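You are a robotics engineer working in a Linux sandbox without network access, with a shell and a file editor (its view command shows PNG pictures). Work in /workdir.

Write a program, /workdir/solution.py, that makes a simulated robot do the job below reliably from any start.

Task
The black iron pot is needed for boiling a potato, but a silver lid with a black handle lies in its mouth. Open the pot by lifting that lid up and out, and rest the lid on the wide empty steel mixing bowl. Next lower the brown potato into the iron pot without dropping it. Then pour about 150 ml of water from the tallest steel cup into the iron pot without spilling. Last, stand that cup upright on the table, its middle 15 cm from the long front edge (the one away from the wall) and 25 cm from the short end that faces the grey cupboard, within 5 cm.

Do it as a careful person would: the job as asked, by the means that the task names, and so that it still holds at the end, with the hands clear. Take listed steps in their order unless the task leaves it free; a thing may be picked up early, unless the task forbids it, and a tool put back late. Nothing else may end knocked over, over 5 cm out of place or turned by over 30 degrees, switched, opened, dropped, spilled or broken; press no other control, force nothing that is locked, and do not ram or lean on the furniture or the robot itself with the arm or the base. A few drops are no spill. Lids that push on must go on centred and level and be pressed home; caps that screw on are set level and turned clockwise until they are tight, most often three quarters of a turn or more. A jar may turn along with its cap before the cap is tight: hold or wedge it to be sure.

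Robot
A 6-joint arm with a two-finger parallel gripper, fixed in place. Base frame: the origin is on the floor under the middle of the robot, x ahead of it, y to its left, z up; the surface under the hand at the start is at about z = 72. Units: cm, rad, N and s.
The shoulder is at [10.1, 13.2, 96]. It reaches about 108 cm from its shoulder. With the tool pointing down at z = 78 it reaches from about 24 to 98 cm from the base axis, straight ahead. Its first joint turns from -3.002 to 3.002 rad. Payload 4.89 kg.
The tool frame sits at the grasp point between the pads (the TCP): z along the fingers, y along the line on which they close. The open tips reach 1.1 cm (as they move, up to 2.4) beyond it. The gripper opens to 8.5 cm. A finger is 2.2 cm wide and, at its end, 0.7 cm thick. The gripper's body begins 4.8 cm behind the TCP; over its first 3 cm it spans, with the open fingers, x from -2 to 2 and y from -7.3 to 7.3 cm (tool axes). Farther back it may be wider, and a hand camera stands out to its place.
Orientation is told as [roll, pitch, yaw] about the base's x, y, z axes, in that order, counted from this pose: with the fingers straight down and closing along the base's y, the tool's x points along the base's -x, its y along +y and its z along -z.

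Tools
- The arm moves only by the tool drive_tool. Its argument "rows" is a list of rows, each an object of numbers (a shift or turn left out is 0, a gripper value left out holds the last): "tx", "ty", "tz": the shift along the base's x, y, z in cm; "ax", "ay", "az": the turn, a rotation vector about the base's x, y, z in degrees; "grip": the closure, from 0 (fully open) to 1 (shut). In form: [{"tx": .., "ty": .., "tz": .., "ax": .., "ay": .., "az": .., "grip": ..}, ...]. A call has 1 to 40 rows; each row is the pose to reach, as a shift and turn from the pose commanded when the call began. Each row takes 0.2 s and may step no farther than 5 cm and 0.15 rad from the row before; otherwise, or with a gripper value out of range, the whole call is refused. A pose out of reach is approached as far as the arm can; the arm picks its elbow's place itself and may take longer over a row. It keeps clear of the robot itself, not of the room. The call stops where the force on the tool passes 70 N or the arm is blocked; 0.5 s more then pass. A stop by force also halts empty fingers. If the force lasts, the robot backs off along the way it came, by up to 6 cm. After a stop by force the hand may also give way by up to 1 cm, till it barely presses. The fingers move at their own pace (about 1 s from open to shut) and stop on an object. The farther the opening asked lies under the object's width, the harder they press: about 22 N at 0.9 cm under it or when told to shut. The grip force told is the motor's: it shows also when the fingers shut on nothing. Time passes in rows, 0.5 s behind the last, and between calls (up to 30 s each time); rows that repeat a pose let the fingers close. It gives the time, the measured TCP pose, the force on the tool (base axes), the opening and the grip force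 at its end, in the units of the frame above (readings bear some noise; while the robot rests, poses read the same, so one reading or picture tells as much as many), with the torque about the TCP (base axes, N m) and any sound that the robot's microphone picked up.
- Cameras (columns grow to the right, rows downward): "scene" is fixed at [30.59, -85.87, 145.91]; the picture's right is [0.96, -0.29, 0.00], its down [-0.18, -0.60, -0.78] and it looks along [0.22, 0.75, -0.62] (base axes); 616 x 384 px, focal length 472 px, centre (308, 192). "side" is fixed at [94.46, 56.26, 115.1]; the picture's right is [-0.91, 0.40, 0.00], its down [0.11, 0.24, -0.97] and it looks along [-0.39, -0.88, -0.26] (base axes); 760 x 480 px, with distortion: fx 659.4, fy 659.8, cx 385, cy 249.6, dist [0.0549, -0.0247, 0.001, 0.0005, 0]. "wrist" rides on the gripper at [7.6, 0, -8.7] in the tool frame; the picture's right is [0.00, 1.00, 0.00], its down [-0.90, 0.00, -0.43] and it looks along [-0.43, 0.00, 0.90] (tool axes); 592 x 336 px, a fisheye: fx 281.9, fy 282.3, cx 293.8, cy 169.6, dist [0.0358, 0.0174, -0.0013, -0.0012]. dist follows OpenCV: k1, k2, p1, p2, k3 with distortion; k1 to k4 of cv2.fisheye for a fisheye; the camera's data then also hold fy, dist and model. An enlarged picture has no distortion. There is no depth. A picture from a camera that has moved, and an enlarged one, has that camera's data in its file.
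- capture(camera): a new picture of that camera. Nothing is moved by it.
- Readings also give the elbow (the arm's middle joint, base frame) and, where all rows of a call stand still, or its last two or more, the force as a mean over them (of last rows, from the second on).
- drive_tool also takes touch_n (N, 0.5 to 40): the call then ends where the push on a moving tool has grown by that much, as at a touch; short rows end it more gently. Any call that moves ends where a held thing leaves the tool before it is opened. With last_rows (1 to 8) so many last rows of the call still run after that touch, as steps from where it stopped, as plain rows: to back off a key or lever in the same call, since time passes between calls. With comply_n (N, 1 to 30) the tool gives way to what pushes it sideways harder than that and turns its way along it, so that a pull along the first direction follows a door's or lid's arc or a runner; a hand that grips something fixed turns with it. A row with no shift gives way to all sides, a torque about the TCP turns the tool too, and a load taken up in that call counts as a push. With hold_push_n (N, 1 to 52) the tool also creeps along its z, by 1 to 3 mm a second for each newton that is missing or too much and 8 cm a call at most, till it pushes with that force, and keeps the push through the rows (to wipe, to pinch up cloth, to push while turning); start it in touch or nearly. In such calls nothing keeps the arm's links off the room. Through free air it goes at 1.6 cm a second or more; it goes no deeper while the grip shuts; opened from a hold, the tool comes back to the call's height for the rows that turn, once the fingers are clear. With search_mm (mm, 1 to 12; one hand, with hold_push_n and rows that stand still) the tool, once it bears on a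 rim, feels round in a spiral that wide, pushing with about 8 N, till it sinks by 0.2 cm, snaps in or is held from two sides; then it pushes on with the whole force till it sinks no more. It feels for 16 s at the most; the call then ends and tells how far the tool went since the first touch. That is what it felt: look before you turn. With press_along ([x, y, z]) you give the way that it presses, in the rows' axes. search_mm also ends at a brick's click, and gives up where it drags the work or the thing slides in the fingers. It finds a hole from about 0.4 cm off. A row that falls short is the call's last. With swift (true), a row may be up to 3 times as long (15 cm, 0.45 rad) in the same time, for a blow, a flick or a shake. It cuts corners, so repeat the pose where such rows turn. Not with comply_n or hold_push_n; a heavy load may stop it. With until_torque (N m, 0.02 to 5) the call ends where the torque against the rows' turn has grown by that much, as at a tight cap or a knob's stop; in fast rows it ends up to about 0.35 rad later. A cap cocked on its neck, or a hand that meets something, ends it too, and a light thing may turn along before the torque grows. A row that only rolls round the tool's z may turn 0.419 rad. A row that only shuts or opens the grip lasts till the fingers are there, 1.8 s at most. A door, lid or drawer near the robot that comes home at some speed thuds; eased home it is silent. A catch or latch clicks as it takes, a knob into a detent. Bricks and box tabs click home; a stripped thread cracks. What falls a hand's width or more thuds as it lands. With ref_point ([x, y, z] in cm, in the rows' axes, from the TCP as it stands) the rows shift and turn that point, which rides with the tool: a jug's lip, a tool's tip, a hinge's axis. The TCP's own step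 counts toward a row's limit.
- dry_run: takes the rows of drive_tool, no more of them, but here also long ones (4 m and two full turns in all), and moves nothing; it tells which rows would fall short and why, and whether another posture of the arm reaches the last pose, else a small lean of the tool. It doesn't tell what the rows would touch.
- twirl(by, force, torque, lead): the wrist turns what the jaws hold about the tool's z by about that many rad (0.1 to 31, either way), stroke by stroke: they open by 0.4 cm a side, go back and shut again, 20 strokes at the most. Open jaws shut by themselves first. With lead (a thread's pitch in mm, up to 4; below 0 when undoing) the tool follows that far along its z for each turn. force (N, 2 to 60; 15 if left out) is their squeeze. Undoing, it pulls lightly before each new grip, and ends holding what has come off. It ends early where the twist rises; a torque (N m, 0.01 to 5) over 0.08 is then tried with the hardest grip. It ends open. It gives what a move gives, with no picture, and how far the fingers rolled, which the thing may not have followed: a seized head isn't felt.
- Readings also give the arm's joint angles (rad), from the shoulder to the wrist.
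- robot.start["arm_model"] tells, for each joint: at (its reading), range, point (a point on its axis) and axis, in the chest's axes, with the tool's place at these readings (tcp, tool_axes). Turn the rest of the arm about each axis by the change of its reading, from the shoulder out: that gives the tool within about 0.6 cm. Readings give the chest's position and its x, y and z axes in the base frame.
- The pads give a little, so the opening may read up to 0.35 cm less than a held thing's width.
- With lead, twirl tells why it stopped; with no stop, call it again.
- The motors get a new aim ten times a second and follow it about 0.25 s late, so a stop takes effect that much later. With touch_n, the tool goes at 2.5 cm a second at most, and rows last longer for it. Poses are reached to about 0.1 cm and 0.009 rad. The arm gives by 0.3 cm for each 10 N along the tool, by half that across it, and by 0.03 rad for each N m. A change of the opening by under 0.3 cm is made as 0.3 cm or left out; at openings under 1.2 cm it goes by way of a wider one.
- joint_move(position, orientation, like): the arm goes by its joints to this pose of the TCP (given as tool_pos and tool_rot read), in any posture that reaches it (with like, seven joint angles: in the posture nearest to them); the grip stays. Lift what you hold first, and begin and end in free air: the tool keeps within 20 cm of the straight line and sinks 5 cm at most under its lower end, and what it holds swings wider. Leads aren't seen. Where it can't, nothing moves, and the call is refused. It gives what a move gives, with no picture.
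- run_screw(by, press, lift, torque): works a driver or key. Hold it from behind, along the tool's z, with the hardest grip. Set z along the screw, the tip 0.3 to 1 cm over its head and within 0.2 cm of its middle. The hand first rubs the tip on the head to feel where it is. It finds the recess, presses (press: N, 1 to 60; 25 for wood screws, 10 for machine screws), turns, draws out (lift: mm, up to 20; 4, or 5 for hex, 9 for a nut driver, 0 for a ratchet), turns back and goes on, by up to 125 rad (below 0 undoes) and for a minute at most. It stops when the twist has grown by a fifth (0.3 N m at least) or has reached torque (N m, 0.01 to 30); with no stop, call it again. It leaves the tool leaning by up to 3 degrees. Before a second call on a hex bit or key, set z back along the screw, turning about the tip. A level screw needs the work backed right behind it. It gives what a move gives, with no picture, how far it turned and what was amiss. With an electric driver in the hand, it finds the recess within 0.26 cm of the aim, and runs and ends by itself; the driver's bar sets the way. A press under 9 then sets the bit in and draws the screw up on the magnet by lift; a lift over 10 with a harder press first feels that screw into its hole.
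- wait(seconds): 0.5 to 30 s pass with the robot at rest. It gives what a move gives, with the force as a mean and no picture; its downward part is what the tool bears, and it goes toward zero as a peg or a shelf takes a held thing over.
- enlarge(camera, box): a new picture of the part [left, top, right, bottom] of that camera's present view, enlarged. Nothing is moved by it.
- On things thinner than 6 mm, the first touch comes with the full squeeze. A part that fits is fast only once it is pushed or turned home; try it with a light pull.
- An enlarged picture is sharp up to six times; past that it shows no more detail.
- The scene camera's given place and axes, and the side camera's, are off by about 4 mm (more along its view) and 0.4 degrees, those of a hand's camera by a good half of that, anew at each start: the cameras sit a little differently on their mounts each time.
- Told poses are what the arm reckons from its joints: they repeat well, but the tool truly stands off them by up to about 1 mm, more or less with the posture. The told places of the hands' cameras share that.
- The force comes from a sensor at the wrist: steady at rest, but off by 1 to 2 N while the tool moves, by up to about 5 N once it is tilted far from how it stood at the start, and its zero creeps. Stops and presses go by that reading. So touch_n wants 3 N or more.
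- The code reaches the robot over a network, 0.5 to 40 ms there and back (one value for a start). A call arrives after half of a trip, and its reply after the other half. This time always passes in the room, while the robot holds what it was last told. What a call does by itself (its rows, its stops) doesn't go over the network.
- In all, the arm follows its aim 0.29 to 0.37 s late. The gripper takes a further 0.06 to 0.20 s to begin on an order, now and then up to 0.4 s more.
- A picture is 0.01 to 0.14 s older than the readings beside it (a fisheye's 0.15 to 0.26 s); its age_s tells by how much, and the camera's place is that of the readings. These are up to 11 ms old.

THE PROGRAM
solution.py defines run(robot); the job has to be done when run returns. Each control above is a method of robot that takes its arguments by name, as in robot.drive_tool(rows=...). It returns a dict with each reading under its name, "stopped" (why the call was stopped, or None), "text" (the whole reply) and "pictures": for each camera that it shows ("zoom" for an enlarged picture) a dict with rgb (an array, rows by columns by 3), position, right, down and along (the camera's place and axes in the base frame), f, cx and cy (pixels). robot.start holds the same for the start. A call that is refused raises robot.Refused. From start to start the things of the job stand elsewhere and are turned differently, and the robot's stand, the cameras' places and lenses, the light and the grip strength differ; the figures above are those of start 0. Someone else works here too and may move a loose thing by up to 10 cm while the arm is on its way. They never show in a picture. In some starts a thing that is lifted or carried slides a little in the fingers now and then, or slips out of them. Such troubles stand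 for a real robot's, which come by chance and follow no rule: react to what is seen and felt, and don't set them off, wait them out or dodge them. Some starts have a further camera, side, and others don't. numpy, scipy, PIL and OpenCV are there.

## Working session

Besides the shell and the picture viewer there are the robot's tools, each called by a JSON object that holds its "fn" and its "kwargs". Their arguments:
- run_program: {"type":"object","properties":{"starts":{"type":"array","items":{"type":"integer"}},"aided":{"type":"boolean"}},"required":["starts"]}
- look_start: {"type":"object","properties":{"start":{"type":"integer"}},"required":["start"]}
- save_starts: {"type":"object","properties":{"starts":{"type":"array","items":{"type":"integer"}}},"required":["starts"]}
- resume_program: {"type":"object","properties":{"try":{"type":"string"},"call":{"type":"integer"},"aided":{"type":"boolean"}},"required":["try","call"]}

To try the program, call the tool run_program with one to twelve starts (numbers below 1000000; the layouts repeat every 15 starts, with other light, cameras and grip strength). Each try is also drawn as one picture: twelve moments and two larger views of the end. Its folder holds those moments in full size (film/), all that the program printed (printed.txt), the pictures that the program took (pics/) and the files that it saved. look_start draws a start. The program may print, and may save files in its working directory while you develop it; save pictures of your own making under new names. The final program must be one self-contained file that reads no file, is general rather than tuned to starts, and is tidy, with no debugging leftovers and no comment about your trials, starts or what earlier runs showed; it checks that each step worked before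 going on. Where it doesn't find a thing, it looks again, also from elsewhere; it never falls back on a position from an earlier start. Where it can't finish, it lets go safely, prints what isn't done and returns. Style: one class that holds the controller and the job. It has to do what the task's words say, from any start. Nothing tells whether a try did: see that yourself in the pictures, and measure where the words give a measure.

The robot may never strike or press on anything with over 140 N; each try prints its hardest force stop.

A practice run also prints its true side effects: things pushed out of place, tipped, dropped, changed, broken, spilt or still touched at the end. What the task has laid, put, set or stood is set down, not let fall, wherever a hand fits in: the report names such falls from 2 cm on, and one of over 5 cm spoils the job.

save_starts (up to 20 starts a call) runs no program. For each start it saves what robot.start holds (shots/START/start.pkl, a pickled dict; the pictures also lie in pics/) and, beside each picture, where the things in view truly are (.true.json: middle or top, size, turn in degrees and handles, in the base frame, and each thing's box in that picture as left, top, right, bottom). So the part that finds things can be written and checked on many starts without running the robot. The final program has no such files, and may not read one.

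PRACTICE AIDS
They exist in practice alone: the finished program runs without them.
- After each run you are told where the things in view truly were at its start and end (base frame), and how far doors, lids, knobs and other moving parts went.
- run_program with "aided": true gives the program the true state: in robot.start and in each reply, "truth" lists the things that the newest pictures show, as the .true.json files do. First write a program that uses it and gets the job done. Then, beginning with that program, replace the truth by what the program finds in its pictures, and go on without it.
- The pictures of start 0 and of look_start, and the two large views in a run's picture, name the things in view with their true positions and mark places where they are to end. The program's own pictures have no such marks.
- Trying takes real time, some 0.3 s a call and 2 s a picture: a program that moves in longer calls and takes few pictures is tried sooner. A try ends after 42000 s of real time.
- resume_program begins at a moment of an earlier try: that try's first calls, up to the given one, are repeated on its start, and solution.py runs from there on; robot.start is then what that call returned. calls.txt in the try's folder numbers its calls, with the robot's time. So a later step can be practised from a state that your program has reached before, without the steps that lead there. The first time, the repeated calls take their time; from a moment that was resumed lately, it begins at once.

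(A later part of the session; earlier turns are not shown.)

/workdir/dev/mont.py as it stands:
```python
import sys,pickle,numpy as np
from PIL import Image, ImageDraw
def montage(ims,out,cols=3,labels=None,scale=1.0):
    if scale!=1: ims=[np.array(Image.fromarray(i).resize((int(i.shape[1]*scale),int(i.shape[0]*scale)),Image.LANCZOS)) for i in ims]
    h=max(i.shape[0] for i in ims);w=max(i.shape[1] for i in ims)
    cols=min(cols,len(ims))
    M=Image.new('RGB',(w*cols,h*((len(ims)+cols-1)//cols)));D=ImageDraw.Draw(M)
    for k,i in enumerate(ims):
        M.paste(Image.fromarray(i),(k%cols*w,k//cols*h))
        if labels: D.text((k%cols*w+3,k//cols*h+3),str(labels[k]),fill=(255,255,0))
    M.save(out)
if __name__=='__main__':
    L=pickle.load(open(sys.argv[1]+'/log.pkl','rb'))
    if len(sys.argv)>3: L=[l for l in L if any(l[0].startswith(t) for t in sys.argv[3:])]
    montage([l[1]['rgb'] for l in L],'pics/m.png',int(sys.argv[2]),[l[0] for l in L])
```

```bash
cd /workdir && ls && ls dev runs && cat dev/base.py dev/aid.py
```

```text
dev
pics
runs
shots
show.py
solution.py
start0
dev:
aid.py
base.py
cal0.npy
ex1.py
ex2.py
ex3.py
ex4.py
ex5.py
ex6.py
geo.py
meas1.py
meas2.py
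meas3.py
mm.py
mont.py
t1.py

runs:
002_start0
003_start0
004_start0
004_start1
004_start3
004_start4
005_start0
006_start0
007_start0
007_start1
007_start2
007_start3
007_start4
007_start5
007_start6
007_start7
import numpy as np, cv2, pickle, time
from scipy.spatial.transform import Rotation as Rot

DOWN = np.diag([-1.0, 1.0, -1.0])

def Rz(d): return Rot.from_euler('z', d, degrees=True).as_matrix()
def Ry(d): return Rot.from_euler('y', d, degrees=True).as_matrix()
def Rx(d): return Rot.from_euler('x', d, degrees=True).as_matrix()
def hand(yaw, lean=0.0):
    "fingers lean by `lean` degrees from straight down toward the heading yaw; camera behind"
    return Rz(yaw) @ Ry(-lean) @ DOWN

class Base:
    def __init__(s, robot):
        s.robot = robot; s.log = []; s.take(robot.start)
    def take(s, r, tag=''):
        s.r = r
        if 'tool_pos' in r:
            s.p = np.array(r['tool_pos'], float)
            s.R = Rot.from_euler('xyz', r['tool_rot']).as_matrix() @ DOWN
        return r
    def show(s, tag):
        r = s.r
        print(tag, 't', r.get('time_s'), r.get('tool_pos'), r.get('tool_rot'), 'F', r.get('contact_force'), 'T', r.get('torque'), 'op', r.get('opening'), r.get('finger_force'), 'q', r.get('joint angles'), r.get('stopped'))
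    def rows(s, poses, step=4.0, turn=0.12):
        out = []; p0, R0 = s.p, s.R
        for p, R in poses:
            p = np.array(p, float)
            w = Rot.from_matrix(R @ R0.T).as_rotvec()
            n = max(1, int(np.ceil(max(np.linalg.norm(p - p0) / step, np.linalg.norm(w) / turn))))
            for k in range(1, n + 1):
                out.append((p0 + (p - p0) * k / n, Rot.from_rotvec(w * k / n).as_matrix() @ R0))
            p0, R0 = p, R
        return out
    def go(s, p=None, R=None, step=4.0, turn=0.12, grip=None, **kw):
        p = s.p if p is None else p; R = s.R if R is None else R
        return s.follow(s.rows([(p, R)], step, turn), grip, **kw)
    def follow(s, path, grip=None, **kw):
        while path:
            part, path = path[:40], path[40:]
            rows = []
            for p, R in part:
                t = p - s.p; a = np.degrees(Rot.from_matrix(R @ s.R.T).as_rotvec())
                row = dict(tx=float(t[0]), ty=float(t[1]), tz=float(t[2]), ax=float(a[0]), ay=float(a[1]), az=float(a[2]))
                if grip is not None: row['grip'] = float(grip)
                rows.append(row)
            s.take(s.robot.drive_tool(rows=rows, **kw))
            if s.r['stopped']: break
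        return s.r
    def grip(s, g, n=1):
        return s.take(s.robot.drive_tool(rows=[dict(grip=float(g))] * n))
    def snap(s, cam, tag):
        r = s.robot.capture(camera=cam)
        s.log.append((tag, r['pictures'][cam], s.p.copy(), s.R.copy()))
        return r['pictures'][cam]
    def zoom(s, cam, box, tag):
        r = s.robot.enlarge(camera=cam, box=[int(round(b)) for b in box])
        s.log.append((tag, r['pictures']['zoom'], s.p.copy(), s.R.copy()))
        return r['pictures']['zoom']
    def save(s):
        pickle.dump(s.log, open('log.pkl', 'wb'))

def project(pic, P):
    P = np.asarray(P, float); d = P - np.asarray(pic['position'])
    x, y, z = d @ np.asarray(pic['right']), d @ np.asarray(pic['down']), d @ np.asarray(pic['along'])
    m = pic.get('model')
    if m == 'fisheye':
        r = np.hypot(x, y) + 1e-12; t = np.arctan2(r, z); k = pic['dist']
        td = t * (1 + k[0]*t**2 + k[1]*t**4 + k[2]*t**6 + k[3]*t**8)
        a, b = x / r * td, y / r * td
    else:
        a, b = x / z, y / z
        if m == 'radial':
            k1, k2, p1, p2, k3 = pic['dist']; r2 = a*a + b*b; g = 1 + k1*r2 + k2*r2**2 + k3*r2**3
            a, b = a*g + 2*p1*a*b + p2*(r2 + 2*a*a), b*g + p1*(r2 + 2*b*b) + 2*p2*a*b
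    return np.stack([pic['cx'] + pic['f'] * a, pic['cy'] + pic.get('fy', pic['f']) * b], -1)

def rays(pic, uv):
    uv = np.asarray(uv, float)
    a = (uv[..., 0] - pic['cx']) / pic['f']; b = (uv[..., 1] - pic['cy']) / pic.get('fy', pic['f'])
    m = pic.get('model'); c = np.ones_like(a)
    if m == 'fisheye':
        td = np.hypot(a, b) + 1e-12; t = td.copy(); k = pic['dist']
        for _ in range(12): t = td / (1 + k[0]*t**2 + k[1]*t**4 + k[2]*t**6 + k[3]*t**8)
        a, b, c = a / td * np.sin(t), b / td * np.sin(t), np.cos(t)
    d = a[..., None] * np.asarray(pic['right']) + b[..., None] * np.asarray(pic['down']) + c[..., None] * np.asarray(pic['along'])
    return d / np.linalg.norm(d, axis=-1, keepdims=True)
def on_plane(pic, uv, z, axis=2):
    d = rays(pic, uv); o = np.asarray(pic['position'])
    return o + d * ((z - o[axis]) / d[..., axis])[..., None]

class Arm:
    LIVE = [0, 1, 3, 4, 5, 6]
    def __init__(s, start):
        m = start['arm_model']; o = np.array(start['chest position']); A = np.array(start['chest axes']).T
        s.at = np.array(m['at'])[s.LIVE]; s.range = np.array(m['range'])[s.LIVE]
        s.point = np.array(m['point'])[s.LIVE] @ A.T + o; s.axis = np.array(m['axis'])[s.LIVE] @ A.T
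        s.axis /= np.linalg.norm(s.axis, axis=1)[:, None]
        s.tcp = A @ m['tcp'] + o; s.R = Rot.from_matrix(A @ np.array(m['tool_axes']).T).as_matrix()
    def fk(s, q):
        R, t = np.eye(3), np.zeros(3); P, A = [], []
        for k, M in enumerate(Rot.from_rotvec(s.axis * (q - s.at)[:, None]).as_matrix()):
            P.append(R @ s.point[k] + t); A.append(R @ s.axis[k])
            t = t + R @ (s.point[k] - M @ s.point[k]); R = R @ M
        return R @ s.tcp + t, R @ s.R, np.array(P), np.array(A)
    def ik(s, p, R, q):
        q = np.array(q, float)
        for _ in range(60):
            p1, R1, P, A = s.fk(q)
            e = np.r_[(p - p1) / 30, Rot.from_matrix(R @ R1.T).as_rotvec()]
            if np.abs(e).max() < 1e-3: return q
            J = np.r_[np.cross(A, p1 - P).T / 30, A.T]
            dq = np.linalg.solve(J.T @ J + 1e-4 * np.eye(6), J.T @ e)
            q += dq * min(1, 0.4 / np.abs(dq).max())
        return None
    def seven(s, q): return [float(v) for v in np.insert(q, 2, 0.0)]
def rpy(R): return [float(v) for v in Rot.from_matrix(R @ DOWN).as_euler('xyz')]
def side(heading, elev): return Rz(heading) @ Ry(-(90 - elev)) @ Rz(180) @ DOWN
class Aid(Base):
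    def truth(s, name, cam='scene', tag=None):
        r = s.robot.capture(camera=cam)
        if tag: s.log.append((tag, r['pictures'][cam], s.p.copy(), s.R.copy()))
        s.tr = r['truth']
        T = r['truth']['things'] if isinstance(r['truth'], dict) else r['truth']
        s.T = {t['name']: t for t in T}
        t = s.T.get(name); print('   truth', {k: v for k, v in (t or {}).items() if k != 'box'})
        return t
    def weigh(s, tag, sec=1.0):
        r = s.take(s.robot.wait(seconds=sec))
        print('   weigh', tag, r['time_s'], r['mean force'], r['torque'], 'op', r['opening'], r['finger_force'])
        return np.array(r['mean force'])
    def zoom_at(s, cam, P, half, tag, pic=None):
        pic = pic or s.robot.start['pictures'][cam]
        u = project(pic, P); h, w = pic['rgb'].shape[:2]
        return s.zoom(cam, [max(0,u[0]-half), max(0,u[1]-half*.7), min(w,u[0]+half), min(h,u[1]+half*.7)], tag)
def frame(z, x):
    z = np.array(z, float); z /= np.linalg.norm(z); x = np.array(x, float); x -= z * (x @ z); x /= np.linalg.norm(x)
    return np.c_[x, np.cross(z, x), z]
```

```bash
cd /workdir && cat dev/ex6.py dev/geo.py dev/mm.py; cat runs/007_start0/printed.txt | head -80
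```

```text
KEY = {'small cooker lid': 'lid', 'steel mixing bowl': 'bowl', 'potato': 'potato', 'black iron pot': 'pot', 'steel water cup': 'cup'}
class Col(Aid):
    K = None
    def look(s, tag, cam='wrist'):
        if s.K is None: s.K = {}
        r = s.robot.capture(camera=cam)
        for t in r['truth']:
            k = KEY.get(t['name'])
            if k:
                if k in s.K and (np.linalg.norm(np.subtract(t['centre'], s.K[k]['centre'])) > 0.25 or abs(t['tilt'] - s.K[k]['tilt']) > 1):
                    print('  ', tag, s.r['time_s'], k, t['centre'], t['yaw'], t['tilt'], 'tcp', s.p, 'op', s.r['opening'])
                s.K[k] = t
        s.log.append((tag, r['pictures'][cam], s.p.copy(), s.R.copy(), dict(s.K), r['truth'], s.r['opening']))
    def at(s, k): return np.array(s.K[k]['centre'])
    def take(s, r, tag=''):
        if r.get('stopped') and 'as much as was asked' not in r['stopped'] or 'sound' in r.get('text', ''): print('!!', r['text'].replace('\n', ' | '))
        return Base.take(s, r)
def run(robot):
    b = Col(robot); A = Arm(robot.start)
    try: job(b, A, robot)
    finally: b.save()
def job(b, A, robot):
    b.look('scene0', 'scene')
    b.go([b.p[0], b.p[1], 114]); b.go([44, -32, 116], hand(0, -18)); b.look('V1')
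    b.go([72, -24, 112], hand(0, 0)); b.look('V2')
    b.go([64, -38, 110], hand(-90, -8)); b.look('V3')
    b.go([62, -8, 110], hand(-90, -8)); b.look('V4')
    def lidpose():
        L = b.K['lid']; t = np.radians(L['tilt']); y = np.radians(L['yaw'])
        a = np.array([np.cos(y) * np.cos(t), np.sin(y) * np.cos(t), np.sin(t)]); n = np.array([-np.cos(y) * np.sin(t), -np.sin(y) * np.sin(t), np.cos(t)])
        return b.at('lid') - 5.35 * a - 2.2 * n, a, n
    def grasp():
        c, a, n = lidpose(); gm = np.radians(24)
        R = frame(-np.cos(gm) * a - np.sin(gm) * n, n)
        return c + 12.7 * a + 1.3 * n - R[:, 2] * 1.0, R, n
    c, a, n = lidpose()
    b.go(c + [-4, -5, 20], hand(0, 10)); b.look('L0')
    b.go(c + [0, -14, 22], hand(-90, -10)); b.look('L1')
    for k in range(2):
        tcp, R, n = grasp(); b.go(tcp + 6 * n, R, grip=0.3); b.look('L2')
        if np.linalg.norm(grasp()[0] - tcp) < .3: break
    b.go(tcp, R, step=1.5, touch_n=5); b.look('L3')
    b.grip(1.0); b.show('closed'); c, a, n = lidpose()
    b.go(tcp + [0, 0, 13], R, step=1.5); b.look('L4')
    Q = Rx(26); R2 = Q @ R; off = Q @ (c - tcp)
    b.go(tcp + [0, 0, 11], R2, turn=0.06); b.look('L5')
    tgt = lambda: np.r_[b.at('bowl')[:2], 78.2] - off
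    b.go(tgt() + [-17, 0, 14], R2, step=2.5); b.look('L6'); b.look('scene1', 'scene')
    b.go(tgt() + [0, 0, 8], R2, step=2.5); b.look('L7'); b.look('scene2', 'scene')
    b.go(tgt() + [0, 0, 2], R2, step=2)
    b.go(tgt() + [0, 0, -0.5], R2, step=0.4, touch_n=4); b.show('down'); b.look('L8')
    b.grip(0.3); b.go(b.p + [0, 0, 12], step=2); b.look('L9')
    b.go([50, -22, 112], hand(0, -15), grip=0); b.look('P0')
    for h, tag in ((94, 'P1'), (81, 'P2')):
        for k in range(2):
            pc = b.at('potato'); yaw = (b.K['potato']['yaw'] + 130) % 180 - 130
            b.go([pc[0], pc[1], h], hand(yaw), grip=0); b.look(tag)
            if np.linalg.norm(b.at('potato') - pc) < .3: break
    b.go([pc[0], pc[1], 74.6], hand(yaw), step=1.5, touch_n=6); b.look('P3')
    b.grip(1.0); b.show('closed')
    b.go([pc[0], pc[1], 90], hand(yaw), step=2); b.look('P4')
    b.go([*b.at('pot')[:2], 92], hand(-90)); b.look('P5'); pot = b.at('pot')
    b.go([pot[0], pot[1], 78], hand(-90), step=2.5)
    b.go([pot[0], pot[1], 74], hand(-90), step=0.4, touch_n=4); b.show('potato down')
    b.grip(0.05); b.go([pot[0], pot[1], 100], hand(-90)); b.look('P6')
    b.go([50, -25, 108], hand(-20, 20), grip=0)
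    R = side(-22, 25); z = R[:, 2]
    p = np.array([70, -22, 104.]); q = A.ik(p, R, [-.6, .5, 1.6, 0, -1.57, 0])
    r = b.take(robot.joint_move(position=p.tolist(), orientation=rpy(R), like=A.seven(q)))
    b.go([66, -22, 100], side(-22, 40)); b.look('C0')
    back = side(-22, 40)[:, 2]
    tcp = lambda: np.r_[b.at('cup')[:2], 78.5] - 0.7 * z
    b.go(tcp() + [0, 0, 11] - 3 * back, side(-22, 35)); b.look('C1')
    u = project(b.log[-1][1], b.at('cup') + [0, 0, 4]); b.zoom('wrist', [u[0] - 85, max(0, u[1] - 85), u[0] + 85, min(336, u[1] + 85)], 'C1z')
    b.go(tcp() + [0, 0, 10] - 8 * back, R)
    for k in range(2):
        t = tcp(); b.go(t - 8 * back, R); b.look('C2')
        if np.linalg.norm(tcp() - t) < .3: break
    b.go(t, R, step=0.6, touch_n=4); b.show('at cup'); b.look('C3')
    b.grip(1.0); b.show('closed'); b.look('C4')
    b.go(t + [0, 0, 13], R, step=1.5); b.look('C5')
    b.go([pot[0] - 12, pot[1], 93], side(-10, 25), step=2.0, turn=0.05); b.look('C6')
    table = [t for t in b.log[0][5] if t['name'] == 'cooking table'][0]['top']
    Rg = side(-65, 25); goal = np.array([table[0] - 35.2 + 14, table[1] - 73.9 + 25, 78.5]) - 0.7 * Rg[:, 2]
    b.go(goal + [0, 0, 13], Rg, step=2.0, turn=0.05); b.look('C7'); b.go(goal + [0, 0, 2], Rg, step=2.0)
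    b.go(goal - [0, 0, 1], Rg, step=0.3, touch_n=4); b.show('set')
    b.grip(0); b.go(b.p - 8 * side(-65, 40)[:, 2], step=1.5); b.go(b.p + [0, 0, 12]); b.look('C8'); b.look('scene3', 'scene')
exec(open('dev/base.py').read())
from scipy.optimize import least_squares
from PIL import Image
np.set_printoptions(precision=3,suppress=True,linewidth=160)
def adj(pic,c):
    M=np.c_[pic['right'],pic['down'],pic['along']];M2=M@Rot.from_rotvec(c[3:]).as_matrix()
    return dict(pic,position=pic['position']+M@c[:3],right=M2[:,0],down=M2[:,1],along=M2[:,2])
def circle(c,r,n=120):
    t=np.linspace(0,2*np.pi,n,endpoint=False);d=np.c_[np.cos(t),np.sin(t),0*t]
    return np.array(c)+r*d,d
def edges(pic,P,N,sign,w):
    g=cv2.GaussianBlur(pic['rgb'].astype(np.float32).mean(2),(0,0),.7)
    u=project(pic,P);n=project(pic,P+.01*N)-u;s=np.linalg.norm(n,axis=1)/.01;n/=np.linalg.norm(n,axis=1)[:,None]
    k=np.linspace(-1,1,41);uv=(u[:,None]+n[:,None]*(k[None]*np.maximum(w*s,1.5)[:,None])[...,None]).astype(np.float32)
    I=cv2.remap(g,uv[...,0],uv[...,1],cv2.INTER_CUBIC);d=np.gradient(I,axis=1);d=sign*d if sign else abs(d)
    j=d.argmax(1);ok=(j>0)&(j<40)&(I.max(1)-I.min(1)>20)
    return uv[np.arange(len(P)),j][ok]
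if __name__=='__main__':
    L={l[0]:l[1] for l in pickle.load(open('runs/002_start0/log.pkl','rb'))}
    M={l[0]:l[1] for l in pickle.load(open('runs/006_start0/log.pkl','rb'))}
    N={l[0]:l[1] for l in pickle.load(open('runs/003_start0/log.pkl','rb'))}
    views=[(L['cuptop_z'],'cup'),(L['cup45_z'],'cup'),(M['cup_high'],'cup'),(M['cup_pre'],'cup'),(M['cup_at'],'cup'),(L['over_handle'],'bowl'),(L['low_pot'],'bowl'),(L['side_lid_z'],'bowl'),(N['above'],'bowl')]
    x=np.r_[-0.0,0,0,0,0,0,4.3,3.85,82.9,7.3,6.75,77.9];x[0]=.35
    C={'cup':([86,-31],83.2,6),'bowl':([63.4,-29.7],78.2,9)}
    for w in (.3,.2,.15,.12):
        obs=[]
        for pic,o in views:
            c,z,i=C[o];p=adj(pic,x[:6])
            obs.append((pic,o,0,edges(p,*circle([*c,z],x[i]),-1 if o=='bowl' else 0,w)))
            obs.append((pic,o,1,edges(p,*circle([*c,x[i+2]],x[i+1]),1,w)))
        def res(x):
            r=[]
            for pic,o,k,uv in obs:
                c,z,i=C[o];q=on_plane(adj(pic,x[:6]),uv,x[i+2] if k else z)
                r.append(np.linalg.norm(q[:,:2]-c,axis=1)-x[i+k])
            return np.concatenate(r)
        s=least_squares(res,x,loss='cauchy',f_scale=.03);x=s.x;print(x,np.degrees(x[3:6]),np.median(abs(s.fun)))
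    np.save('dev/cal0.npy',x[:6])
    # cup outer profile and water / bottom circles
    def fit(pic,c,r,z,sign,w=.3):
        p=adj(pic,x[:6]);v=np.array([r,z])
        for it in range(3):
            uv=edges(p,*circle([*c,v[1]],v[0]),sign,w)
            s=least_squares(lambda v:np.linalg.norm(on_plane(p,uv,v[1])[:,:2]-c,axis=1)-v[0],v,loss='cauchy',f_scale=.03);v=s.x;w*=.7
        return v,len(uv),np.median(abs(s.fun))
    for pic in (L['cuptop_z'],M['cup_at'],M['cup_high']):
        print('water',fit(pic,[86,-31],3.55,78.6,-1))
        print('bottom',fit(pic,[86,-31],3.1,72.3,-1))
    ims=[]
    for pic in (L['cuptop_z'],L['cup45_z'],M['cup_at']):
        p=adj(pic,x[:6]);im=cv2.resize((255*(pic['rgb']/255.)**.6).astype(np.uint8),None,fx=1.5,fy=1.5)
        for r,z in ((4.3,83.2),(x[7],x[8]),(3.55,78.6),(3.2,72.2)):
            for u in project(p,circle([86,-31,z],r,60)[0]): cv2.circle(im,tuple(((u+.5)*1.5-.5).round().astype(int)),1,(255,0,0),-1)
        ims.append(im)
    import sys;sys.path.insert(0,'dev');from mont import montage;montage(ims[:2],'pics/m.png',3)
import sys,pickle,numpy as np
sys.path.insert(0,'dev')
from mont import montage
from PIL import Image
# usage: mm.py cols width run[:tag,tag] ...
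cols=int(sys.argv[1]);W=int(sys.argv[2]);ims=[];lab=[]
for a in sys.argv[3:]:
    run,_,tags=a.partition(':')
    for l in pickle.load(open('runs/'+run+'/log.pkl','rb')):
        if not tags or any(l[0].startswith(t) for t in tags.split(',')):
            i=Image.fromarray(l[1]['rgb']);s=min(W/i.width,W*.66/i.height) if W>0 else -W/max(i.size);ims.append(np.array(i.resize((int(i.width*s),int(i.height*s)),Image.LANCZOS)));lab.append(run[-7:]+' '+l[0])
montage(ims,'pics/m.png',cols,lab)
closed t 25.1 [65.71, -18.78, 83.44] [0.0, 0.714, -1.573] F [0.7, -1.3, 1.9] T [-0.06, -0.05, 0.0] op 2.79 22.0 q [-0.721, 0.681, 0.0, 1.496, 1.658, 1.056, 0.712] None
   L4 27.6 lid [65.8, -11.1, 93.2] -90.0 27 tcp [ 65.82 -18.74  96.45] op 2.79
   L5 29.9 lid [65.9, -10.6, 94.9] -90.0 1 tcp [ 65.86 -18.91  94.47] op 2.79
   L6 33.1 lid [46.4, -35.0, 94.1] -90.0 1 tcp [ 46.34 -43.35  93.65] op 2.79
   L7 35.4 lid [63.0, -34.9, 88.2] -90.0 1 tcp [ 62.87 -43.23  87.87] op 2.79
down t 39.8 [63.26, -43.23, 79.95] [0.002, 1.183, -1.571] F [-0.9, -3.6, 0.0] T [-0.09, -0.04, -0.25] op 2.79 21.2 q [-1.009, 1.536, 0.0, 0.019, 0.435, 1.052, 0.234] stopped in row 7: the force on the tool changed by as much as was asked; the commanded pose now lies on the row's line, as far along as the tool got
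   L8 39.8 lid [63.3, -34.9, 80.5] -90.0 0 tcp [ 63.26 -43.23  79.95] op 2.79
closed t 57.1 [41.74, -38.2, 74.63] [0.003, -0.004, -1.553] F [-0.8, 0.6, 0.5] T [-0.1, -0.1, 0.02] op 6.51 21.4 q [-1.079, 0.52, 0.0, 2.107, 2.63, 1.569, 0.475] None
   P4 59.4 potato [41.7, -38.4, 90.0] 90.0 0 tcp [ 41.65 -38.32  90.01] op 6.51
   P5 62.2 potato [65.8, -6.5, 92.0] 90.0 1 tcp [65.82 -6.45 91.97] op 6.51
potato down t 66.6 [65.83, -6.54, 75.02] [-0.004, -0.004, -1.573] F [-0.1, 0.5, 0.8] T [-0.04, -0.04, 0.01] op 6.51 22.6 q [-0.332, 0.627, 0.0, 1.862, 2.489, 1.576, 1.241] stopped in row 10: the force on the tool changed by as much as was asked; the commanded pose now lies on the row's line, as far along as the tool got
   P6 69.9 potato [65.8, -6.6, 75.0] 89.0 0 tcp [ 65.73  -6.5  100.02] op 8.16
at cup t 86.4 [85.38, -30.77, 78.82] [-0.002, 1.134, 2.763] F [-3.2, -1.0, -1.5] T [-0.04, -0.44, 0.29] op 8.52 0.1 q [-0.581, 0.939, 0.0, 1.258, 0.183, -1.386, -0.086] None
closed t 88.3 [85.36, -30.77, 78.83] [-0.005, 1.136, 2.76] F [-3.3, -1.2, -1.3] T [-0.03, -0.35, 0.32] op 7.56 21.6 q [-0.581, 0.939, 0.0, 1.26, 0.185, -1.386, -0.086] None
   C5 90.8 cup [86.0, -31.0, 90.6] -90.0 1 tcp [ 85.41 -30.79  91.75] op 7.56
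   C6 95.5 cup [54.5, -6.6, 91.8] -78.0 0 tcp [53.85 -6.48 93.  ] op 7.56
   C7 100.1 cup [37.3, -35.5, 90.6] -133.0 0 tcp [ 37.03 -34.95  91.89] op 7.56
set t 104.2 [37.07, -35.01, 78.87] [0.007, 1.138, 2.011] F [-3.9, 0.5, -3.7] T [-0.01, -0.22, 0.45] op 7.56 21.8 q [-1.133, 0.374, 0.0, 2.468, 0.838, -1.576, 0.0] stopped in row 8: the force on the tool changed by as much as was asked; the commanded pose now lies on the row's line, as far along as the tool got
   C8 108.3 cup [37.3, -35.6, 77.6] -134.0 0 tcp [ 34.44 -29.39  96.01] op 8.52
```

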